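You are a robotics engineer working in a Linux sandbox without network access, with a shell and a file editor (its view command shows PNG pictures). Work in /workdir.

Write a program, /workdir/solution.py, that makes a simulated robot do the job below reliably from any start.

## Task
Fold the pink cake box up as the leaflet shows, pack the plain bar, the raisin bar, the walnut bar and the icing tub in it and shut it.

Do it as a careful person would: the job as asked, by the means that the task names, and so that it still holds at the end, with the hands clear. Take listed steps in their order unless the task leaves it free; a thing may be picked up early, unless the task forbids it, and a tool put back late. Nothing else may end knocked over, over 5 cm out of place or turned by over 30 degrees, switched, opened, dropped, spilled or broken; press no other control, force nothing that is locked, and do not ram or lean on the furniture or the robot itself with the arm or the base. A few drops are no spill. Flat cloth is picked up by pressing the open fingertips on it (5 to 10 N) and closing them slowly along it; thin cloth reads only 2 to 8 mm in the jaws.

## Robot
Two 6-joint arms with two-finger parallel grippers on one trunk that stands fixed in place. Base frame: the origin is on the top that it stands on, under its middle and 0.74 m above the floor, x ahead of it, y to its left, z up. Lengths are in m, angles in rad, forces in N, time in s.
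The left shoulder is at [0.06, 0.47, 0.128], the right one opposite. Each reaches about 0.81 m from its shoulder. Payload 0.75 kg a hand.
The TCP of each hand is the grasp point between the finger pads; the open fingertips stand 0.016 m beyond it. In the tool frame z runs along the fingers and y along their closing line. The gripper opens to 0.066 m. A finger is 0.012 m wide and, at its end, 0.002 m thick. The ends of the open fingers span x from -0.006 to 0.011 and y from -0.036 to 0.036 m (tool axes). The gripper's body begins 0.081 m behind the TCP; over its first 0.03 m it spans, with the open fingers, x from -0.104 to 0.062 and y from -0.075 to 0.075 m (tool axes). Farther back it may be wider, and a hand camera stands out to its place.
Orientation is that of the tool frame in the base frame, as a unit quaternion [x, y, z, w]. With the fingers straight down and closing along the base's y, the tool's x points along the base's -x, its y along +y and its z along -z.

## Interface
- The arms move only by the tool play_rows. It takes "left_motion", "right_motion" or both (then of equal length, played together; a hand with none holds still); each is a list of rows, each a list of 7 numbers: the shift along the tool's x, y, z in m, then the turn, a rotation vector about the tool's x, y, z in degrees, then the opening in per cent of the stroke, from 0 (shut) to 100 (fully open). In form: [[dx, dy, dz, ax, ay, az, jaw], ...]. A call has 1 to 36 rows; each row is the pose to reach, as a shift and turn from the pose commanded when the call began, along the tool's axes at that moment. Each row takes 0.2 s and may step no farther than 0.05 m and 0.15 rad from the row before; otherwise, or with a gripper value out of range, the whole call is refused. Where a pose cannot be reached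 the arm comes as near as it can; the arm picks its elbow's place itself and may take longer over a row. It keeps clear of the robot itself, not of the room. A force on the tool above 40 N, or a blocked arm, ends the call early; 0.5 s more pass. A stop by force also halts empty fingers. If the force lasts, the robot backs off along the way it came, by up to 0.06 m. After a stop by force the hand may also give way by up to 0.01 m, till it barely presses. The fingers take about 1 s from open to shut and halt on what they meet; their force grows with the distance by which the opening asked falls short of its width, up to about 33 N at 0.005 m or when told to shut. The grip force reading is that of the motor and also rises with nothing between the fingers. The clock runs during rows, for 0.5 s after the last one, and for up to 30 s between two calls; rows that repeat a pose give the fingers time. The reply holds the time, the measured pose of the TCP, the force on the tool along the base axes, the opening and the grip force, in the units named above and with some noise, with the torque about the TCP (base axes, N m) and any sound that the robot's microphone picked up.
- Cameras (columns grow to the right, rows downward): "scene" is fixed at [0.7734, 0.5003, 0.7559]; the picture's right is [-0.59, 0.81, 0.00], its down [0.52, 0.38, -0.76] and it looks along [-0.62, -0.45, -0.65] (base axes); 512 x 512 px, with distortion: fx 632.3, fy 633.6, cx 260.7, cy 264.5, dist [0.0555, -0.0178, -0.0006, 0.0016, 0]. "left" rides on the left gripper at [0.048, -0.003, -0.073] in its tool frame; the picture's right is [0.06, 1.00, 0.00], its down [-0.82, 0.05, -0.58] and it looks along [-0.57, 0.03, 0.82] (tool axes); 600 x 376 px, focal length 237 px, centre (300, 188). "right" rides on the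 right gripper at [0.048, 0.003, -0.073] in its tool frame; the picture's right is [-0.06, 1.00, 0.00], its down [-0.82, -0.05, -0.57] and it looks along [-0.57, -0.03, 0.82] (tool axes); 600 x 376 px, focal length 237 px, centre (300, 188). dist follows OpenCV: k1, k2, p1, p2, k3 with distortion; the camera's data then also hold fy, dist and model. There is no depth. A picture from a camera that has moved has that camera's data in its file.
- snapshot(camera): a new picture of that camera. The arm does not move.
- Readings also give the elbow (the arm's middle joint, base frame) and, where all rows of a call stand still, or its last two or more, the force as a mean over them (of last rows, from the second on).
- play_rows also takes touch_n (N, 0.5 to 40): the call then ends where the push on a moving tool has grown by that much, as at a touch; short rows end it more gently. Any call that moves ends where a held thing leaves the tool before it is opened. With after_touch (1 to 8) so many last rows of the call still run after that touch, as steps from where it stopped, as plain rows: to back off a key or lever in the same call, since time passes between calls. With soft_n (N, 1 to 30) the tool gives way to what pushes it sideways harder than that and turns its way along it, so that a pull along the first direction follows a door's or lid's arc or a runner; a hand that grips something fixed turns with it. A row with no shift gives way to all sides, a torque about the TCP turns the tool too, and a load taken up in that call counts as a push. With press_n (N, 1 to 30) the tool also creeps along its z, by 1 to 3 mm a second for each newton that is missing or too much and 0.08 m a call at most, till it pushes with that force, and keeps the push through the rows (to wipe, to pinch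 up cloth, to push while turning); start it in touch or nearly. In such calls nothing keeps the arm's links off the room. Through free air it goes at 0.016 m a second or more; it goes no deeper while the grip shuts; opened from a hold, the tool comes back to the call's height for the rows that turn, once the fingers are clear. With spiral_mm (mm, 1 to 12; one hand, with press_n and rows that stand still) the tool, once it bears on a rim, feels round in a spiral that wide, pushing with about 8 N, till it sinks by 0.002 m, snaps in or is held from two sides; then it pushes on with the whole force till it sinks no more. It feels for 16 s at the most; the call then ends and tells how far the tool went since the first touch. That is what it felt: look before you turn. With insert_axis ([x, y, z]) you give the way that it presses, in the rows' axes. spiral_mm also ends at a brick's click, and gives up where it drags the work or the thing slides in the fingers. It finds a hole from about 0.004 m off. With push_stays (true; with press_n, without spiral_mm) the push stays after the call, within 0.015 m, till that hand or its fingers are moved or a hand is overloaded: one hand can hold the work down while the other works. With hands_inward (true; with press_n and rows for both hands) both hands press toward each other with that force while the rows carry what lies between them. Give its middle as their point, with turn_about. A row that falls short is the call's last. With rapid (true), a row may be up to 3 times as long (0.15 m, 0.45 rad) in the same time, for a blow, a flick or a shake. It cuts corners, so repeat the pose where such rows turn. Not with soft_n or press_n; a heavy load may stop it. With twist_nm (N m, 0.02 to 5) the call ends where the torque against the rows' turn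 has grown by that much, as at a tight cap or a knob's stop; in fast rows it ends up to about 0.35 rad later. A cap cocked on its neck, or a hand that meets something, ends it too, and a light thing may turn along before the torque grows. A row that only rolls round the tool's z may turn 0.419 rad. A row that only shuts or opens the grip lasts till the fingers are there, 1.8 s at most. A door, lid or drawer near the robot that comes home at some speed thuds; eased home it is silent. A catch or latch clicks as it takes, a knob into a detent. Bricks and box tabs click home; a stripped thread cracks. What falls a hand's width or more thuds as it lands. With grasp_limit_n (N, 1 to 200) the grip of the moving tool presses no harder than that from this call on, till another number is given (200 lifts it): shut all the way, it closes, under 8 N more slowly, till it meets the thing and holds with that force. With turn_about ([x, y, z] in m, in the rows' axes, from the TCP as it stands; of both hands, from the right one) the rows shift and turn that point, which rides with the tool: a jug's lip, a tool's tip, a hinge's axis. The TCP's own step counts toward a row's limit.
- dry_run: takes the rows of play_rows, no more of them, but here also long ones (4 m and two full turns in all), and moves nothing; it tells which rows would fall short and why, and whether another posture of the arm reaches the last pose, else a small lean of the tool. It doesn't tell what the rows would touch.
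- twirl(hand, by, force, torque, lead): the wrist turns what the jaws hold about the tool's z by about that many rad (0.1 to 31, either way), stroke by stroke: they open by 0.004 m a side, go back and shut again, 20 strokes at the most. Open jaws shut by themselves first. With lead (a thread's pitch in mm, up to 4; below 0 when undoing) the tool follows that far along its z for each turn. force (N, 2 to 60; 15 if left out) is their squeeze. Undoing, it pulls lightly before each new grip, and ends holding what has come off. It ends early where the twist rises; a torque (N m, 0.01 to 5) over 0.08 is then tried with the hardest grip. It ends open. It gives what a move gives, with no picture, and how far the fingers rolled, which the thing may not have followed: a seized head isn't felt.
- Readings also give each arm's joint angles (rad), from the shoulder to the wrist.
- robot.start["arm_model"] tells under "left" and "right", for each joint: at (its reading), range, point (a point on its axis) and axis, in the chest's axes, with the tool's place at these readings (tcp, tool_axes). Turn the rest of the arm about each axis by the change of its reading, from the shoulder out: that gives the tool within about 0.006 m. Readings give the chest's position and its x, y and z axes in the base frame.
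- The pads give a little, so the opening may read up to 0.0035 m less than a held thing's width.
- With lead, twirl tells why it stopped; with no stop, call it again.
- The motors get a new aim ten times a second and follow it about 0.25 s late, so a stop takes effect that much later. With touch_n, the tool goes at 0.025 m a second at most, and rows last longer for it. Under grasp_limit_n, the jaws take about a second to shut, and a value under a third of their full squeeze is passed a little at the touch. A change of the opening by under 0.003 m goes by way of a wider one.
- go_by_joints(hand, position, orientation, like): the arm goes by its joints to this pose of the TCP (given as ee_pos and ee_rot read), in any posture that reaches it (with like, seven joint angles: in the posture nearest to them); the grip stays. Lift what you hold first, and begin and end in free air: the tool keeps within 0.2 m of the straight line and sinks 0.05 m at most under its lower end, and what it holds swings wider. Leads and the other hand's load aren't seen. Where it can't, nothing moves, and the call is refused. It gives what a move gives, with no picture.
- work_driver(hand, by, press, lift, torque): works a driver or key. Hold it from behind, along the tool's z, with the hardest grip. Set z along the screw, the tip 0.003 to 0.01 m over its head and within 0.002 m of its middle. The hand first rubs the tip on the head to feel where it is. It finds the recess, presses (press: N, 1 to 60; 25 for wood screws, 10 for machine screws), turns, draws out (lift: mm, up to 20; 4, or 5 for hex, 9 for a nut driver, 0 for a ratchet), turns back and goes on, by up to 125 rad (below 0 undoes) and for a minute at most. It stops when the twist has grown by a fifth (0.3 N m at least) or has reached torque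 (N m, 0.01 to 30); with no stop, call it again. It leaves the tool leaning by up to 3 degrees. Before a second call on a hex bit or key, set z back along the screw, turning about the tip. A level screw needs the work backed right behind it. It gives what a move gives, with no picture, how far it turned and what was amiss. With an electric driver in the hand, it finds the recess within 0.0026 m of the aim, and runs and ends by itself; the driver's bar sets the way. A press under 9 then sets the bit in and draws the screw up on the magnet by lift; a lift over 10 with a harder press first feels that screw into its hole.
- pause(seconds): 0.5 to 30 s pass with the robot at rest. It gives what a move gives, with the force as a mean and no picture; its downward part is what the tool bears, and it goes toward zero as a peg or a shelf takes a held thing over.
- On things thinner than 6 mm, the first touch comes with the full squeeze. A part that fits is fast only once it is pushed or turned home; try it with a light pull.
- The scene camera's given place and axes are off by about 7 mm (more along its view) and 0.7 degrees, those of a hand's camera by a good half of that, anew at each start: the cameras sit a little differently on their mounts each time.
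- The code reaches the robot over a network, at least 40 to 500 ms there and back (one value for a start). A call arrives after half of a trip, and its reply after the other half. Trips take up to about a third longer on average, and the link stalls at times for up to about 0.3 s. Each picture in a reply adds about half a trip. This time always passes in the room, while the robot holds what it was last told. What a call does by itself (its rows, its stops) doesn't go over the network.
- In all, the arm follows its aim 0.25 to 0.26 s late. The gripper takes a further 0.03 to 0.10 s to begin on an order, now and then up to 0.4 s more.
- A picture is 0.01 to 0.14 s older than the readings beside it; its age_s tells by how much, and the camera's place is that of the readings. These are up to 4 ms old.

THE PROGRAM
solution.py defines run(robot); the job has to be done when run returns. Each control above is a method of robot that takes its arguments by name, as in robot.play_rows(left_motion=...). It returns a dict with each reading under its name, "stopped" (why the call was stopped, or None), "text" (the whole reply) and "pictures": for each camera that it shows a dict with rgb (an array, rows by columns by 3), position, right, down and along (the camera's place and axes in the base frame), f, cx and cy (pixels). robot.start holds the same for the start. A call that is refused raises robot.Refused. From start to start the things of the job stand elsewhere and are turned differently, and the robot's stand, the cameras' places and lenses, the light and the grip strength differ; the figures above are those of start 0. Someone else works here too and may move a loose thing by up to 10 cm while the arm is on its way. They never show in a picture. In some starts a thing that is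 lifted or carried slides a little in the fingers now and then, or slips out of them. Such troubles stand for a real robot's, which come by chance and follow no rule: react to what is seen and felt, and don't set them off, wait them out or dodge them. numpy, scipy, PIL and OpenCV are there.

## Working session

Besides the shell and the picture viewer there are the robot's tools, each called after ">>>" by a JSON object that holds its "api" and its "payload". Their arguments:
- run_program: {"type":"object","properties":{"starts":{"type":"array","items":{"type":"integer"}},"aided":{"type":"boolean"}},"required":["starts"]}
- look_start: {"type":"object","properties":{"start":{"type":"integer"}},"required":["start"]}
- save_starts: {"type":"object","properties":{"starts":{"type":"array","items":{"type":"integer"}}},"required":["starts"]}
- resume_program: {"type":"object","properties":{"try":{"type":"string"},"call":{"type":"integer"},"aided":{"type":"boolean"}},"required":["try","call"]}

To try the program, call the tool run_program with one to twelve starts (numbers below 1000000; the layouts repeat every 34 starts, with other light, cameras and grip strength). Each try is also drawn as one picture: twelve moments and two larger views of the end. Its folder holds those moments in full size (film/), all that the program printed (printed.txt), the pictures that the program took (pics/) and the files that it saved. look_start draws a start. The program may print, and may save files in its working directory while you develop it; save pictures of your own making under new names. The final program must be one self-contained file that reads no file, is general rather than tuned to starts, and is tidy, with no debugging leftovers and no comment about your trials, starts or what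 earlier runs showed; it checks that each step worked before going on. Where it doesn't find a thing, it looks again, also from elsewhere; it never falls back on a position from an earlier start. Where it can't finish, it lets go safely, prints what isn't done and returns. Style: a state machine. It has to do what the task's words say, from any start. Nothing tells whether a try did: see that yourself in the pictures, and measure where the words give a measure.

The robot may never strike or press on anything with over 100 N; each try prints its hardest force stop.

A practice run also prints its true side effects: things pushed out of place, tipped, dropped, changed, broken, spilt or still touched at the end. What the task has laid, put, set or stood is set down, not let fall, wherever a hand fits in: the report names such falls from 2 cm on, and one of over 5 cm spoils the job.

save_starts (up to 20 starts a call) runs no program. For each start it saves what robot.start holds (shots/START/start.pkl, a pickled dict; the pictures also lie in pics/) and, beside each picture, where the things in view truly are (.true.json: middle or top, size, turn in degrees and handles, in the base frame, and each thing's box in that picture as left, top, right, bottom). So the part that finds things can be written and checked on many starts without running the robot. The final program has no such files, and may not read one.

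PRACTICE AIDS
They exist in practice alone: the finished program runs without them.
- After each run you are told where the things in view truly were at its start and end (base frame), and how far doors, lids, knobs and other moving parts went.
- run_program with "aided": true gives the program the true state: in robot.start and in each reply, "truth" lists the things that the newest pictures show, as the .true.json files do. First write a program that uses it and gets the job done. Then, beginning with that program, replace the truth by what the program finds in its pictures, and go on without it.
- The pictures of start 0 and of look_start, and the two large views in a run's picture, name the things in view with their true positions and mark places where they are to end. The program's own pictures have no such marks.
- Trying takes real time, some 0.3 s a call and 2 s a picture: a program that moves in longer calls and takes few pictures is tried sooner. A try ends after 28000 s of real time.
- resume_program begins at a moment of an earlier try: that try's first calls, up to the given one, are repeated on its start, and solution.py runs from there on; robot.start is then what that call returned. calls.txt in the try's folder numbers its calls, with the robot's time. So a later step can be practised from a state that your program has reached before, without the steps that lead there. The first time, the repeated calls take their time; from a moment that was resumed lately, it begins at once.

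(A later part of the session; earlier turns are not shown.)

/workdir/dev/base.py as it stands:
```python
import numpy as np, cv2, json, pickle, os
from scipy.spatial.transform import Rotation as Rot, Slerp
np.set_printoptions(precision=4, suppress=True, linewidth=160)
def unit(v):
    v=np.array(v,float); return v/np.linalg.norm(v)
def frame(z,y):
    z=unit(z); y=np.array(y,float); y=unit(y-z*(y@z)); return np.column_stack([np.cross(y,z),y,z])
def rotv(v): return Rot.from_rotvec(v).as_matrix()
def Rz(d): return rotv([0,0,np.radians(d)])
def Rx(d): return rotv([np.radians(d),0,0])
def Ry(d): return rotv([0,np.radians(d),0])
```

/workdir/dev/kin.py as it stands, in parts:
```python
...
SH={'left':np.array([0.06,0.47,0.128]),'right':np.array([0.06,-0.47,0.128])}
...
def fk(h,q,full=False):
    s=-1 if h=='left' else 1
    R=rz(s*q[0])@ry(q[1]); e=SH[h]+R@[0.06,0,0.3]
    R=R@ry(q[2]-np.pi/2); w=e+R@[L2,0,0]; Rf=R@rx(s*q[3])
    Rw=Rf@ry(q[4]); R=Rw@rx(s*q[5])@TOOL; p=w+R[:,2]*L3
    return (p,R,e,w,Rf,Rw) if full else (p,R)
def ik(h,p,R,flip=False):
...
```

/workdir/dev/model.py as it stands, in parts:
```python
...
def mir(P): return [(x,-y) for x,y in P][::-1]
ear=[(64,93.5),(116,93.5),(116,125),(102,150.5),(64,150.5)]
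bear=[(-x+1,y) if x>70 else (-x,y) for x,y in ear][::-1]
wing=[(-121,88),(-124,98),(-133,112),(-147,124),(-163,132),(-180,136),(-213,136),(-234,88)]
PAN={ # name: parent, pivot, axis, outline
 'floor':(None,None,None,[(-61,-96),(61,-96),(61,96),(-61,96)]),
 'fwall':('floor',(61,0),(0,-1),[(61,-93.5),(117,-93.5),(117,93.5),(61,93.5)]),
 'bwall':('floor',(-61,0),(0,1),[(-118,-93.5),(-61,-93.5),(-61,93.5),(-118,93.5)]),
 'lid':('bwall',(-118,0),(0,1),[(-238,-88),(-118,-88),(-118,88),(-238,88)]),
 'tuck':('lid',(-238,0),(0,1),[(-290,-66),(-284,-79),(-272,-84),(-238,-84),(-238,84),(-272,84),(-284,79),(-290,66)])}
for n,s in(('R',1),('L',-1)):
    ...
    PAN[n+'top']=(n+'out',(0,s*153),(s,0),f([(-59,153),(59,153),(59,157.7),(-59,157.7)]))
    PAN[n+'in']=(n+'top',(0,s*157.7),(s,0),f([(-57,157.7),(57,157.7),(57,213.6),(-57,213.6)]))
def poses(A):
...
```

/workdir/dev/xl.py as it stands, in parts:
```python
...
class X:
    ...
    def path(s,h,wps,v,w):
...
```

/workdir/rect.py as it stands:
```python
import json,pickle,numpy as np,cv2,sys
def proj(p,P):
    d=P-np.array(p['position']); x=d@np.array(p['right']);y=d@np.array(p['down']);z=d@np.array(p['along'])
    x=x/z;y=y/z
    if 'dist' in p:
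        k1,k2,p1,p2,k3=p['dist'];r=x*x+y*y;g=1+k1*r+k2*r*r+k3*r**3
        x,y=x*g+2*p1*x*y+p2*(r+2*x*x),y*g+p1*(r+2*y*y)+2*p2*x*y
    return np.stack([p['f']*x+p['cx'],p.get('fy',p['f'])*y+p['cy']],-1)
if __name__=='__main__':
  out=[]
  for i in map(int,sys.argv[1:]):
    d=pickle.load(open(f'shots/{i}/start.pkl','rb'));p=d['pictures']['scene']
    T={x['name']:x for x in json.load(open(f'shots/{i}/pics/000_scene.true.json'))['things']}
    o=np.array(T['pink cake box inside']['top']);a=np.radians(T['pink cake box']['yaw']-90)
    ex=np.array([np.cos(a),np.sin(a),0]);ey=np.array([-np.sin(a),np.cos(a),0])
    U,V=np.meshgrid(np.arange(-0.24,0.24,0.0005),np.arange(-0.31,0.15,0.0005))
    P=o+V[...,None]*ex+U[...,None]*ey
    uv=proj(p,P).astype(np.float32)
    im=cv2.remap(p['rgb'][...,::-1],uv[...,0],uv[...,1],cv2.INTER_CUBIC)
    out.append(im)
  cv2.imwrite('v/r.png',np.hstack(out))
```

```bash
mkdir -p /workdir/cal; cd /workdir; cat > dev/fitcal.py <<'E'
from base import *
from model import PAN
from scipy import ndimage as ndi
import glob,sys
def outline_mask(res=0.5):
    m=np.zeros((int(480/res),int(460/res)),np.uint8)
    for n,(_,_,_,P) in PAN.items():
        P=np.array(P,float); cv2.fillPoly(m,[np.round((P+[320,240])/res*8).astype(np.int32)],1,8,3)
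    m=cv2.morphologyEx(m,cv2.MORPH_CLOSE,np.ones((9,9),np.uint8))
    c=max(cv2.findContours(m,cv2.RETR_EXTERNAL,cv2.CHAIN_APPROX_NONE)[0],key=len)[:,0].astype(float)*res-[320,240]
    t=np.roll(c,-4,0)-np.roll(c,4,0); t/=np.linalg.norm(t,axis=1)[:,None]; n=np.c_[-t[:,1],t[:,0]]
    return c[::8],n[::8]
def pinkness(rgb):
    f=cv2.GaussianBlur(rgb.astype(np.float32),(0,0),0.7); return (f[...,0]-f[...,1])/(f[...,0]+f[...,1]+20),f
def pmask(rgb):
    k,f=pinkness(rgb); return (k>0.06)&(f[...,2]>f[...,1]*0.97)&(f[...,0]>70)
def prj(Rc,pc,P):
    d=(P-pc)@Rc; return d[:,:2]/d[:,2:]*236.9+[300,188],d[:,2]
def samp(im,uv): return ndi.map_coordinates(im,[uv[...,1],uv[...,0]],order=1,mode='nearest')
def fit(rgb,Rc,pc,P,N,finger,off=0.0):
    k,f=pinkness(rgb); m=pmask(rgb).astype(np.float32); R0,p0=Rc.copy(),pc.copy()
    for rad in (45,45,30,30,20,14,10,7,5,4,3,3):
        uv,z=prj(Rc,pc,P); n=prj(Rc,pc,P+N*1e-3)[0]-uv; t=prj(Rc,pc,P+np.cross(N,[0,0,1])*1e-3)[0]-uv
        nn=np.c_[-t[:,1],t[:,0]]; nn/=np.linalg.norm(nn,axis=1)[:,None]; nn*=np.sign((nn*n).sum(1))[:,None]
        s=np.arange(-rad-3,rad+3.1,0.5); U=uv[:,None]+s[None,:,None]*nn[:,None]
        ins=(U[...,0]>1)&(U[...,0]<598)&(U[...,1]>1)&(U[...,1]<374)&(samp(finger,U)<0.5)
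        M=samp(m,U); w=6
        C=np.cumsum(np.c_[np.zeros(len(M)),M],1); I=np.cumsum(np.c_[np.zeros(len(M)),ins],1)
        sc=((C[:,w:-w]-C[:,:-2*w])-(C[:,2*w:]-C[:,w:-w]))/w*((I[:,2*w:]-I[:,:-2*w])==2*w); ss=s[w-1:-w+1 if w>1 else None][:sc.shape[1]]+0.25
        j=np.argmax(sc-0.2*np.abs(ss)/rad,1); ok=(sc[np.arange(len(j)),j]>0.75)&(z>0.03); d=ss[j]
        if rad<6:
            q=np.arange(-3,3.01,.5); V=samp(f[...,0]-f[...,1],uv[:,None]+(d[:,None]+q)[...,None]*nn[:,None])
            a,b=V[:,:2].mean(1),V[:,-2:].mean(1); d=d+np.clip(((V-b[:,None])/(a-b+1e-3)[:,None]).clip(0,1).mean(1)*6.5-3.25,-2,2)
        if ok.sum()<20: return None
        J=[]
        for i in range(6):
            e=np.zeros(6); e[i]=1e-5; J.append(((prj(rotv(e[3:])@Rc,pc+e[:3],P)[0]-uv)*nn).sum(1)/1e-5)
        J=np.array(J).T[ok]; r=d[ok]; W=np.ones(len(r)); sg=max(rad/4,0.6)
        pr=np.diag([1/.02]*3+[1/.08]*3); e0=np.r_[p0-pc,Rot.from_matrix(R0@Rc.T).as_rotvec()]
        for it in range(5):
            H=J.T@(J*W[:,None])/sg**2/4+pr**2; e=np.linalg.solve(H,J.T@(W*r)/sg**2/4+pr**2@e0); W=1/(1+((r-J@e)/sg)**2)**2
        Rc=rotv(e[3:])@Rc; pc=pc+e[:3]
    return Rc,pc,np.linalg.inv(H),ok,(r-J@e)
def load(s):
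    L=pickle.load(open(f'/workdir/runs/{s}/log.pkl','rb')); out=[]
    for n,w,r,cmd,cam in L:
        if 'left_ee_pos' in r: last=r
        for t in r.get('truth',[]):
            if t['name']=='pink cake box': box=t
        for h in('left','right'):
            if h in cam: out.append(dict(h=h,n=n,r=last,cam=cam[h],cmd=cmd[h],box=box,rgb=cv2.imread(f'/workdir/runs/{s}/{n:03d}_{h}.png')[...,::-1]))
    return out
if __name__=='__main__':
    c2,n2=outline_mask(); res={}; stack=[]
    for s in('015_start1','015_start2','015_start5'):
        D=load(s); fing={h:cv2.dilate((np.percentile([d['rgb'].max(2) for d in D if d['h']==h],75,axis=0)<85).astype(np.uint8),np.ones((7,7))).astype(np.float32) for h in('left','right')}
        for d in D:
            B=Rz(d['box']['yaw']-90); c=np.array(d['box']['centre'])*[1,1,0]
            P=np.c_[c2,np.full(len(c2),1.5)]/1000@B.T+c; N=np.c_[n2,np.zeros(len(n2))]@B.T
            cam=d['cam']; Rc=np.column_stack([cam['right'],cam['down'],cam['along']]); Rc=Rot.from_matrix(Rc).as_matrix()
            o=fit(d['rgb'],Rc,cam['position'],P,N,fing[d['h']])
            if o is None: print('none'); continue
            R,p,C,ok,r=o; d.update(Rf=R,pf=p,C=C,Rc=Rc,nok=ok.sum(),mad=np.median(abs(r)))
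            print(s,d['h'],d['n'],ok.sum(),round(d['mad'],2),np.round((p-cam['position'])*1000,1),np.round(Rot.from_matrix(R@Rc.T).as_rotvec(degrees=True),1),np.round(np.sqrt(np.diag(C))[:3]*1000,1))
            if d['mad']<1 and ok.sum()>80:
                V,U=np.meshgrid(np.arange(-310,140,.5),np.arange(-235,235,.5),indexing='ij'); Q=np.c_[V.ravel(),U.ravel(),np.full(U.size,1.8)]/1000@B.T+c
                uv,z=prj(R,p,Q); uv=uv.reshape(*U.shape,2).astype(np.float32)
                im=cv2.remap(d['rgb'],uv[...,0],uv[...,1],cv2.INTER_LINEAR); bad=cv2.remap(fing[d['h']],uv[...,0],uv[...,1],cv2.INTER_LINEAR,borderValue=1)>0.1
                w=((~bad)&(z.reshape(U.shape)>0.02))*(p[2]/np.linalg.norm(Q-p,axis=1)**2).reshape(U.shape)**3
                stack=[im*w[...,None],w] if not stack else [stack[0]+im*w[...,None],stack[1]+w]
            del d['rgb']
        res[s]=[d for d in D if 'Rf' in d]
    pickle.dump(res,open('/workdir/cal/fits.pkl','wb'))
    cv2.imwrite('/workdir/cal/tex.png',(stack[0]/(stack[1][...,None]+1e-9))[...,::-1].astype(np.uint8))
E
cd dev; python3 fitcal.py > ../cal/out.txt; awk 'NR%4==0' ../cal/out.txt
```

```text
015_start1 right 12 155 0.19 [3.4 1.3 3.5] [ 2.9  0.6 -3.5] [1.1 1.6 2.6]
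015_start1 right 24 170 0.24 [ 0.8 -1.9  0.4] [ 2.5  2.6 -2.2] [2.6 1.8 1.4]
015_start1 right 36 114 0.15 [-1.1 -0.   0.1] [ 3.5  2.  -1.7] [3.1 3.6 4.2]
015_start1 right 48 132 0.17 [ 0.8 -3.2  1.4] [ 3.4  2.8 -2.3] [1.4 1.7 0.8]
015_start1 right 60 108 0.41 [-4.7 -1.1  4.6] [ 2.   3.  -1.3] [2.9 0.7 0.5]
015_start1 left 73 123 0.41 [ 2.9  3.2 -6.3] [ 3.3  1.6 -3.7] [1.4 0.5 1.5]
015_start1 left 85 128 0.34 [  4.6   5.8 -12.6] [ 4.4 -0.6 -2.4] [1.8 1.7 1.1]
015_start1 left 97 85 0.46 [ 5.8  9.3 -6.7] [ 3.8 -0.2 -2.5] [3.9 3.3 3.6]
015_start1 left 109 88 0.38 [10.1  6.  -5. ] [ 4.8  0.4 -1.8] [2.3 1.1 2.5]
015_start1 left 121 123 0.16 [ 1.9  0.6 -5.6] [ 2.2  0.1 -3.6] [2.5 1.6 2.3]
015_start1 left 133 107 0.17 [10.7  5.  -3.7] [ 4.9 -0.2 -1.5] [1.8 1.3 1.3]
015_start2 right 12 93 0.71 [-1.6 -0.3 -1.8] [-1.4  0.4  0.8] [3.9 8.7 1.2]
015_start2 right 24 145 0.23 [-2.2 -1.1  0.3] [-1.1  1.2  1.5] [2.6 1.7 2.3]
015_start2 right 36 119 0.26 [ 0.2 -3.7 -0.1] [-1.9  0.1  0. ] [3.7 2.7 1.6]
015_start2 right 48 159 0.25 [ 0.7 -3.9 -2. ] [-1.2  1.3  1. ] [0.9 1.  0.7]
015_start2 right 60 101 0.81 [-2.1 -0.7  0.7] [-1.3  1.2  0.8] [1.6 0.9 1.3]
015_start2 left 73 93 1.12 [ 9.8  5.3 -0.7] [-2.4  5.5  0.2] [0.6 0.4 1. ]
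015_start2 left 85 92 1.25 [-20.8   9.8   3. ] [-3.7 -2.   1.2] [3.3 2.4 1.7]
015_start2 left 97 56 1.3 [  0.8 -22.1   5.7] [-5.7  2.9 -0.8] [8.8 4.8 5.2]
015_start2 left 109 30 0.83 [ 3.2 -4.  14.2] [ 2.9 -0.7 -1.6] [11.2  2.6  1.5]
015_start2 left 121 100 0.6 [ 0.7 -1.  -0.2] [-0.1  1.4  0.2] [1.  1.2 0.4]
015_start2 left 133 69 0.81 [-2.1 -1.  24.6] [-3.4  1.2  0.3] [7.8 3.7 1.6]
015_start5 right 12 73 0.22 [-1.5 -1.   4.6] [-0.6  0.3 -2. ] [5.  4.3 1.2]
015_start5 right 24 67 0.3 [  2.9  -3.8 -11.6] [ 4.6 -7.4  1.8] [6.2 3.4 2.4]
015_start5 right 36 97 0.7 [ 5.4 -4.9  1.3] [-0.3  1.5 -2.5] [1.4 2.7 0.9]
015_start5 right 48 81 0.48 [ 4.5 -8.3 10.6] [ 0.9 -0.5 -2.8] [2.5 6.3 3. ]
015_start5 right 60 56 0.16 [-1.4 -3.2 10.5] [-1.4  0.3 -1.8] [7.7 8.9 8.6]
015_start5 left 73 173 0.27 [ 4.   5.4 -2.4] [2.6 1.5 1.9] [0.8 0.8 1.2]
015_start5 left 85 25 0.12 [ 1.7  7.5 -0.6] [ 0.8 -0.3  1.6] [10.8 10.5 19.5]
015_start5 left 97 44 0.4 [2.1 7.2 1.8] [0.5 0.  0. ] [2.8 4.2 5.9]
015_start5 left 109 101 0.34 [ 5.8  4.5 -3.6] [2.7 1.1 2. ] [3.3 3.7 4.9]
015_start5 left 121 192 0.22 [ 4.4  3.7 -2.9] [2.8 1.3 2.2] [0.5 1.4 1.3]
015_start5 left 133 181 0.21 [ 0.   4.2 -3.1] [1.5 2.4 0.6] [0.5 0.5 0.6]
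```

View /workdir/cal/tex.png

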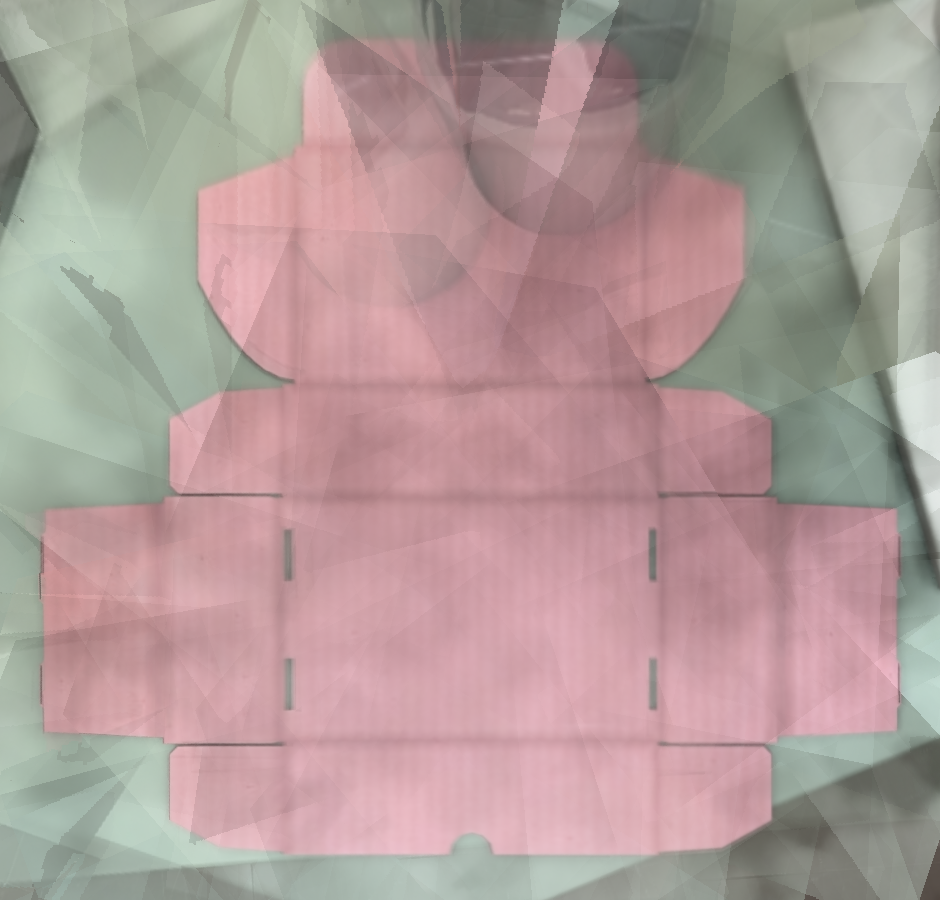

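```bash
cd /workdir/dev; python3 - <<'E'
import re
s=open('model.py').read()
s=s.replace("ear=[(64,93.5),(116,93.5),(116,125),(102,150.5),(64,150.5)]","ear=[(63,93.5),(115.5,93.5),(113.5,125),(100.5,150),(66,150),(63,147)]")
s=s.replace("bear=[(-x+1,y) if x>70 else (-x,y) for x,y in ear][::-1]","bear=[(-x-.5,y) if x>70 else (-x,y) for x,y in ear][::-1]")
s=s.replace("wing=[(-121,88),(-124,98),(-133,112),(-147,124),(-163,132),(-180,136),(-213,136),(-234,88)]","wing=[(-119.5,88),(-124.5,101),(-137.5,115),(-155,127.5),(-171,136),(-215,136),(-231.5,88)]")
s=s.replace("[(-290,-66),(-284,-79),(-272,-84),(-238,-84),(-238,84),(-272,84),(-284,79),(-290,66)]","[(-289,-70),(-285,-79.5),(-276,-83.5),(-238,-83.5),(-238,83.5),(-276,83.5),(-285,79.5),(-289,70)]")
s=s.replace("[(-57,157.7),(57,157.7),(57,213.6),(-57,213.6)]","[(-57.5,157.7),(57.5,157.7),(55.5,213),(-55.5,213)]")
open('model.py','w').write(s)
s=open('fitcal.py').read()
s=s.replace("""    k,f=pinkness(rgb); return (k>0.06)&(f[...,2]>f[...,1]*0.97)&(f[...,0]>70)""","""    f=cv2.GaussianBlur(rgb.astype(np.float32),(0,0),0.7)+4; g=np.log(f[...,0]/f[...,1]); b=np.log(f[...,2]/f[...,1])
    k=(g>0.12)&(f[...,0]>90); g0,b0=np.median(g[k]),np.median(b[k])
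    return (g>g0-0.17)&(abs(b-b0)<0.14)&(f[...,0]>60)""")
s=s.replace("    return c[::8],n[::8]","""    c,n=c[::8],n[::8]
    keep=~((abs(c[:,1])<14)&(c[:,0]>100))&~((abs(c[:,1])>210)&(abs(abs(c[:,0])-32)<16))
    return c[keep],n[keep]""")
open('fitcal.py','w').write(s)
E
python3 fitcal.py > ../cal/out.txt; awk 'NR%6==0' ../cal/out.txt
cat > errfit.py <<'E'
from base import *
from kin import *
from scipy.optimize import least_squares
D=pickle.load(open('/workdir/cal/fits.pkl','rb'))
def mount(h):
    s=1 if h=='left' else -1
    al=unit([-.574,.034*s,.818]); r=unit([.06*s,.998,0]); r=unit(r-al*(r@al)); return np.array([.0477,-.0027*s,-.0732]),np.column_stack([r,np.cross(al,r),al])
def models(name,h,d,x):
    mp,mR=mount(h); R=d['Rc']@mR.T; p=d['cam']['position']-R@mp
    q=np.delete(d['r'][h+'_joint angles'],2); y=x[6:]
    if name=='base': p=p+y[:3]*1e-3; R=rotv(y[3:6]*.01)@R
    if name=='tool': p=p+y[:3]*1e-3; R=R@rotv(y[3:6]*.01)
    if name=='both': p=p+y[:3]*1e-3; R=rotv(y[3:6]*.01)@R@rotv(y[6:9]*.01)
    if name=='lin':
        u=(p-[.24,-.04,.1])/.1; p=p+y[:3]*1e-3+y[6:15].reshape(3,3)@u*1e-3; R=rotv(y[3:6]*.01+y[15:24].reshape(3,3)@u*.01)@R
    if name in('joint','jb'):
        p0,R0=fk(h,q); p1,R1=fk(h,q+y[:6]*.01); p=p+p1-p0; R=R1@R0.T@R
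        if name=='jb': p=p+y[6:9]*1e-3; R=rotv(y[9:12]*.01)@R
    return p+R@(mp+x[:3]*1e-3),R@rotv(x[3:6]*.01)@mR
NP={'base':6,'tool':6,'both':9,'lin':24,'joint':6,'jb':12}
for s in D:
  for h in('left','right'):
    E=[d for d in D[s] if d['h']==h and d['mad']<.6 and d['nok']>60]; o=f'{s} {h} {len(E)}'
    for name in NP:
        def res(x):
            out=[]
            for d in E:
                p,R=models(name,h,d,x); e=np.r_[d['pf']-p,Rot.from_matrix(d['Rf']@R.T).as_rotvec()]
                out.append(np.linalg.solve(np.linalg.cholesky(d['C']+np.diag([.0003**2]*3+[.001**2]*3)),e))
            return np.r_[np.concatenate(out),x[:3]/4,x[3:6]/.7,x[6:]/30]
        r=least_squares(res,np.zeros(6+NP[name]),loss='soft_l1'); o+=f' {name} {np.sqrt(np.mean(r.fun[:6*len(E)]**2)):.2f}'
        if name in('base','jb'): o+='\n    '+str(np.round(r.x,1))+'\n   '
    print(o)
E
python3 errfit.py
```

```text
015_start1 right 18 85 0.15 [-0.8 -2.3 -0.1] [ 3.6  2.  -1.7] [2.  2.5 2.7]
015_start1 right 36 94 0.12 [-0.  -0.1  0.4] [ 3.4  2.3 -1.6] [ 3.8  4.  10. ]
015_start1 right 54 103 0.22 [ 2.7 -1.2  1.5] [ 3.6  1.4 -2.7] [2.2 2.  2.6]
015_start1 left 73 106 0.24 [ 5.5  2.2 -5.7] [ 3.4  2.5 -3.6] [1.7 0.5 1.8]
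015_start1 left 91 148 0.15 [ 4.9  3.1 -7.1] [ 2.2  0.9 -4. ] [0.7 0.6 1. ]
015_start1 left 109 70 0.26 [13.1  4.7 -3.1] [ 4.8  1.5 -1.6] [2.7 1.4 2.9]
015_start1 left 127 110 0.2 [10.8  6.1 -7.8] [ 4.  -0.2 -2.1] [2.7 1.1 1.9]
015_start2 right 12 40 0.09 [-0.3  0.7 -2. ] [-1.5  0.6  0.5] [4.  8.9 1.2]
015_start2 right 30 37 0.25 [ 6.6 -7.2 -2.3] [-1.2  1.6  0.4] [3.8 3.6 1.3]
015_start2 right 48 116 0.2 [ 1.2 -0.8 -1.8] [-1.4  1.3  1.1] [0.8 1.1 0.5]
015_start2 right 66 113 0.18 [ 2.8 -2.2 -1. ] [-2.   0.7  0.7] [0.9 2.  0.6]
015_start2 left 85 104 0.23 [ 2.5  1.2 -1.7] [0.  0.8 0.7] [2.4 1.6 1.7]
015_start2 left 103 99 0.15 [ 0.2 -0.  -0.5] [-0.6  1.2 -0.1] [0.7 1.8 0.5]
015_start2 left 121 140 0.25 [-0.2  0.2 -1.2] [-0.5  1.1  0.2] [0.6 0.8 0.3]
015_start5 right 6 21 1.35 [ 6.8 -0.8  1.2] [-1.1 -1.7  0.8] [10.7 14.1  6.6]
015_start5 right 24 76 1.24 [-0.1 -4.9 14.7] [-1.  -4.8 -0.2] [5.1 3.  2.6]
015_start5 right 42 77 0.24 [-0.1 -3.4  0.1] [ 0.1  2.2 -1.1] [4.7 2.2 2.4]
015_start5 right 60 62 0.11 [-1.1 -0.6  3.1] [-0.7  0.6 -1.7] [5.4 7.3 7.6]
015_start5 left 79 66 0.27 [ 5.1  4.5 -7.5] [2.1 1.  1.6] [6.7 5.8 6.7]
015_start5 left 97 44 0.2 [ 4.4  5.9 -7.1] [2.2 1.7 1.4] [2.8 5.4 6.4]
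015_start5 left 115 99 0.16 [ 3.1  5.9 -2.6] [2.4 1.8 1.5] [1.2 1.7 2.2]
015_start5 left 133 178 0.17 [ 0.2  3.7 -3.5] [1.5 2.4 0.5] [0.4 0.4 0.5]
015_start1 left 22 base 6.16
    [-1.1  0.1 13.  -1.1  0.7 -2.3  6.7 10.6  4.5  7.4 -0.4 -5.4]
    tool 11.42 both 6.09 lin 5.03 joint 1.66 jb 0.88
    [-0.2  1.2  0.1 -0.3 -0.3 -0.   0.1  0.8 -0.4 -3.1  6.4 -2.1  8.1 -3.6 -4.2  0.6 -0.   0.2]
   
015_start1 right 21 base 4.88
    [-0.7 -4.  -5.7  1.  -0.6 -5.6 -2.9  3.1 -3.7  5.8  6.4 -8.7]
    tool 10.98 both 4.83 lin 3.54 joint 1.37 jb 0.54
    [-0.1 -1.6  2.3  0.8 -0.8  0.  -1.  -0.8  0.1  6.9 -1.7 -0.9  0.6 -4.6 -0.4  0.6  0.5 -0. ]
   
015_start2 left 15 base 1.32
    [-0.   1.   1.4 -0.7  0.1  2.4 -1.   0.9  0.5 -1.3  2.1  3. ]
    tool 3.21 both 1.32 lin 0.99 joint 0.85 jb 0.75
    [ 0.7  0.   1.1 -0.6 -0.1  0.  -1.5 -0.4 -0.1  2.2  0.  -0.7 -5.1 -0.6 -2.   0.2 -0.3 -1. ]
   
015_start2 right 16 base 3.68
    [ 2.9  1.6  9.6 -0.2  0.4  2.5  0.5 -5.2  7.3 -2.5  0.9  3.4]
    tool 5.12 both 3.67 lin 3.27 joint 2.09 jb 1.85
    [ 2.6  0.3 -0.8 -0.3  0.2 -0.   1.3  0.3 -0.1 -1.4  3.1  1.3  7.   0.1 -0.5  0.6 -0.3 -0.5]
   
015_start5 left 18 base 5.90
    [-3.1  0.8 19.1  0.   0.2  0.4  2.6 15.6  8.8  3.   3.4  2.5]
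    tool 8.12 both 5.86 lin 4.25 joint 1.03 jb 0.66
    [-2.1  0.1  1.6 -0.3  0.4 -0.  -0.4  0.1  0.4  1.4  4.7  2.   8.  -0.2 -1.7 -0.2 -0.6  0.4]
   
015_start5 right 17 base 2.46
    [ 2.1  1.2  1.1 -0.7 -0.4  3.8  1.  -4.4  2.3 -1.1  1.5  0.1]
    tool 3.26 both 2.47 lin 1.53 joint 1.52 jb 1.06
    [ 2.5 -1.  -3.1 -0.7 -0.6  0.   0.6 -0.2  1.3  0.3  1.2  4.3  6.9  1.1  1.6  0.2 -0.4 -0. ]
   
```

```bash
cd /workdir/dev; cat servo.py | head -20; cat > servo2.py <<'E'
from base import *
from kin import *
def jac(h,q):
    p0,R0=fk(h,q); J=[]
    for i in range(6):
        d=np.zeros(6); d[i]=1e-6; p,R=fk(h,q+d); J.append(np.r_[p-p0,Rot.from_matrix(R@R0.T).as_rotvec()]/1e-6)
    return np.array(J).T
def pts(h,q):
    p,R,e,w,_,_=fk(h,q,True); return np.array([e[2],w[2],(w+R[:,2]*.1)[2],R[2,0]*.1])
def grav(h,q): return np.array([(pts(h,q+np.eye(6)[i]*1e-6)-pts(h,q))/1e-6 for i in range(6)])
for s in(1,2,5):
  L=pickle.load(open(f'/workdir/runs/015_start{s}/log.pkl','rb'))
  for h in SH:
    E=[];D=[];G=[]
    for a,b,c in zip(L,L[1:],L[2:]):
        if a[1]=='go' and b[1]=='rows' and h in c[4]:
            qm=np.delete(b[2][h+'_joint angles'],2); q0=np.delete(a[2][h+'_joint angles'],2); qc=ik(h,*b[3][h])
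            E.append(qc-qm); D.append(qm-q0); G.append(grav(h,qm))
    E,D,G=map(np.array,(E,D,G)); o=f'{s} {h[0]}'
    for i in range(6):
        k=abs(D[:,i])>0.004; cols={0:[],1:[1],2:[1],3:[2,3],4:[2,3],5:[3]}[i]
        A=np.c_[np.sign(D[k,i]),G[k,i][:,cols]*10]; x=np.linalg.lstsq(A,E[k,i]*1000,rcond=None)[0]
        o+=f' | {np.round(x,1)} sd{np.std(A@x-E[k,i]*1000):.1f}'
    print(o)
E
python3 servo2.py
```

```text
from kin import *
import glob
def jac(h,q):
    s=-1 if h=='left' else 1
    p,R,e,w,Rf,Rw=fk(h,q,True); R0=rz(s*q[0])
    ax=[np.array([0,0,s]),R0[:,1],R0[:,1],s*Rf[:,0],Rf[:,1],s*R[:,2]]; pt=[SH[h],SH[h],e,w,w,w]
    return np.array([[*np.cross(a,p-o),*a] for a,o in zip(ax,pt)]).T
def grav(h,q):
    """unit gravity moments: upper arm, forearm, hand along z, hand along x"""
    p,R,e,w,Rf,Rw=fk(h,q,True); s=-1 if h=='left' else 1; R0=rz(s*q[0])
    ax=[np.array([0,0,s]),R0[:,1],R0[:,1],s*Rf[:,0],Rf[:,1],s*R[:,2]]
    G=np.zeros((6,4)); g=np.array([0,0,-1.])
    for k,(v,last) in enumerate(((e-SH[h],1),(w-e,2),(R[:,2],5),(R[:,0],5))):
        for j in range(last+1): G[j,k]=ax[j]@np.cross(v,g)
    return G
if __name__=='__main__':
  for t in sorted(glob.glob('/workdir/runs/015*')):
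    L=pickle.load(open(t+'/log.pkl','rb'))
    for h in SH:
        D=[];prev=None
1 l | [1.3] sd1.2 | [12.5  5. ] sd2.2 | [7.9 1.7] sd3.5 | [ 2.1 14.3 -2. ] sd2.2 | [ 4.3  1.9 -2.6] sd2.4 | [ 4.2 -0.8] sd3.0
1 r | [2.4] sd2.3 | [9.5 4.9] sd5.9 | [6.5 2.2] sd2.7 | [ 2.7  9.7 -2.4] sd3.4 | [ 3.5  4.7 -1.3] sd3.6 | [ 2.2 -0.2] sd4.5
2 l | [1.6] sd2.0 | [13.8  4.4] sd3.3 | [8.7 2.6] sd4.4 | [ 1.8  7.8 -2.3] sd3.3 | [4.5 5.7 1. ] sd4.3 | [0.7 2.7] sd3.0
2 r | [1.3] sd2.2 | [11.2  4.2] sd2.6 | [9.  2.2] sd3.1 | [ 2.4 10.2 -1.1] sd2.9 | [ 3.   2.5 -2. ] sd3.0 | [ 1.4 -0.9] sd3.7
5 l | [1.] sd2.2 | [13.6  4.2] sd2.5 | [7.7 2.6] sd4.2 | [ 3.8 12.4 -2.3] sd4.9 | [ 4.9  2.3 -0.8] sd4.1 | [ 4.5 -1.7] sd6.0
5 r | [2.6] sd1.7 | [9.5 4.2] sd2.0 | [8.5 2.3] sd3.8 | [ 3.7  9.3 -4. ] sd4.8 | [3.8 4.3 1.2] sd3.3 | [3.3 2.6] sd6.0
```

```bash
cd /workdir
python3 - <<'E'
import sys; sys.path.insert(0,'dev')
from base import *
from rect import proj
ims=[]
for i in range(34):
    d=pickle.load(open(f'shots/{i}/start.pkl','rb'));p=d['pictures']['scene']
    T={x['name']:x for x in json.load(open(f'shots/{i}/pics/000_scene.true.json'))['things']}
    b=T['pink cake box'];B=Rz(b['yaw']-90);c=np.array(b['centre'])
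    f=p['rgb'].astype(float)+4
    def col(P):
        uv=np.round(proj(p,np.array(P)@B.T/1000+c)).astype(int).clip(0,511); v=f[uv[:,1],uv[:,0]]; v=v[v.max(1)>70]
        return np.r_[np.median(v.max(1)),np.median(np.log(v[:,0]/v[:,1])),np.median(np.log(v[:,2]/v[:,1]))]
    g=[(x,y,0) for x in range(-100,100,10) for y in range(-120,120,10)]
    t=[(x,s*y,0) for x in range(-200,-70,10) for y in range(165,200,10) for s in(1,-1)]
    bd=T.get('small cutting board')
    print(i,np.round(col(g),2),np.round(col(t),2),b['centre'][:2],b['yaw'],bd and (bd['centre'][:2],bd['yaw']),np.round(p['position'],2))
    ims.append(cv2.resize(p['rgb'][...,::-1],(256,256),interpolation=cv2.INTER_AREA))
cv2.imwrite('v/a.png',np.vstack([np.hstack(ims[k:k+5]) for k in(0,5,10,15)]))
E
```

```text
0 [243.     0.28   0.04] [173.    -0.1   -0.08] [0.171, -0.036] 120.0 ([0.15, 0.301], 94.0) [0.77 0.5  0.76]
1 [232.     0.28   0.08] [180.    -0.1   -0.05] [0.206, -0.042] 68.0 ([0.153, 0.285], 84.0) [ 1.09 -0.62  0.87]
2 [258.     0.24   0.01] [212.    -0.09  -0.11] [0.237, -0.065] 86.0 ([0.124, 0.266], 84.0) [ 0.66 -0.57  0.77]
3 [242.     0.17   0.07] [207.5   -0.15  -0.06] [0.204, -0.044] 71.0 ([0.155, 0.292], 82.0) [ 0.49 -0.75  1.2 ]
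4 [179.5    0.36  -0.01] [152.    -0.04  -0.13] [0.184, -0.081] 71.0 None [ 0.67 -0.84  0.83]
5 [248.     0.24   0.03] [105.     0.03  -0.02] [0.189, -0.084] 108.0 ([0.103, 0.305], 90.0) [ 0.5  -0.59  0.86]
6 [249.5    0.27   0.03] [143.    -0.06  -0.09] [0.185, -0.14] 107.0 ([0.127, 0.297], 91.0) [ 0.34 -0.98  0.89]
7 [245.     0.26   0.01] [163.5   -0.06  -0.11] [0.229, -0.129] 77.0 None [ 0.34 -0.8   1.07]
8 [222.5    0.31   0.05] [196.    -0.08  -0.07] [0.171, -0.114] 82.0 None [ 0.97 -1.1   0.98]
9 [238.     0.3    0.05] [176.    -0.08  -0.07] [0.242, -0.075] 73.0 ([0.165, 0.31], 86.0) [0.69 0.52 0.7 ]
10 [234.     0.28   0.05] [161.    -0.1   -0.07] [0.156, -0.143] 97.0 ([0.114, 0.27], 68.0) [0.98 1.06 1.21]
11 [213.     0.27   0.04] [164.    -0.08  -0.08] [0.197, -0.042] 105.0 ([0.172, 0.293], 86.0) [ 0.29 -0.57  0.93]
12 [221.     0.28   0.11] [175.    -0.1   -0.02] [0.168, -0.125] 85.0 ([0.102, 0.278], 95.0) [ 0.4  -0.54  0.93]
13 [259.     0.27   0.01] [197.    -0.01  -0.12] [0.193, -0.041] 68.0 ([0.128, 0.293], 78.0) [ 0.48 -0.61  0.85]
14 [224.     0.32   0.05] [153.    -0.06  -0.07] [0.195, -0.048] 84.0 ([0.162, 0.299], 86.0) [ 0.33 -0.59  0.91]
15 [206.     0.31   0.05] [156.5   -0.1   -0.08] [0.151, -0.134] 92.0 ([0.119, 0.291], 78.0) [0.85 0.52 1.14]
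16 [197.     0.32   0.07] [142.    -0.08  -0.05] [0.225, -0.061] 84.0 ([0.168, 0.281], 78.0) [ 0.61 -0.54  0.85]
17 [244.     0.3   -0.01] [184.    -0.05  -0.13] [0.176, -0.056] 64.0 ([0.112, 0.301], 90.0) [0.26 0.57 0.93]
18 [234.     0.34   0.03] [168.    -0.05  -0.1 ] [0.25, -0.026] 84.0 ([0.172, 0.317], 90.0) [ 0.78 -0.51  0.75]
19 [217.     0.39  -0.04] [143.    -0.01  -0.17] [0.138, -0.133] 105.0 ([0.132, 0.271], 93.0) [ 0.56 -0.49  0.91]
20 [225.     0.28   0.06] [194.    -0.1   -0.06] [0.198, -0.093] 124.0 None [ 1.   -0.7   1.41]
21 [209.     0.32  -0.04] [173.     0.01  -0.1 ] [0.243, -0.042] 73.0 None [0.67 0.55 0.81]
22 [247.     0.27   0.09] [197.    -0.11  -0.03] [0.188, -0.152] 81.0 ([0.148, 0.285], 97.0) [0.66 0.4  0.77]
23 [248.     0.26   0.02] [209.    -0.09  -0.1 ] [0.247, -0.073] 104.0 None [ 0.43 -0.83  1.04]
24 [194.     0.29   0.  ] [108.    -0.09  -0.15] [0.177, -0.124] 91.0 ([0.125, 0.27], 100.0) [0.54 0.67 0.71]
25 [187.     0.32   0.04] [164.    -0.08  -0.08] [0.198, -0.034] 57.0 None [ 0.52 -0.88  0.81]
26 [244.     0.19   0.08] [207.5   -0.13  -0.04] [0.246, -0.083] 82.0 ([0.179, 0.309], 88.0) [ 0.72 -0.62  0.66]
27 [247.     0.3    0.09] [193.    -0.08  -0.03] [0.207, -0.075] 129.0 ([0.103, 0.273], 81.0) [1.19 1.47 1.36]
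28 [244.     0.23   0.05] [194.    -0.12  -0.07] [0.214, -0.05] 92.0 ([0.137, 0.279], 102.0) [ 0.61 -0.58  0.79]
29 [229.     0.31   0.02] [143.    -0.04  -0.11] [0.231, -0.125] 67.0 ([0.138, 0.269], 64.0) [0.28 0.04 1.04]
30 [226.5    0.33   0.02] [166.    -0.07  -0.11] [0.244, -0.124] 100.0 ([0.167, 0.265], 82.0) [0.66 0.31 0.94]
31 [239.     0.26   0.09] [194.    -0.12  -0.04] [0.224, -0.109] 77.0 ([0.12, 0.292], 80.0) [ 0.62 -0.54  0.83]
32 [166.     0.3    0.05] [155.5   -0.1   -0.07] [0.147, -0.031] 108.0 None [1.44 1.25 1.25]
33 [216.     0.31   0.06] [160.    -0.09  -0.06] [0.199, -0.048] 116.0 ([0.148, 0.294], 79.0) [ 0.69 -0.59  1.19]
```

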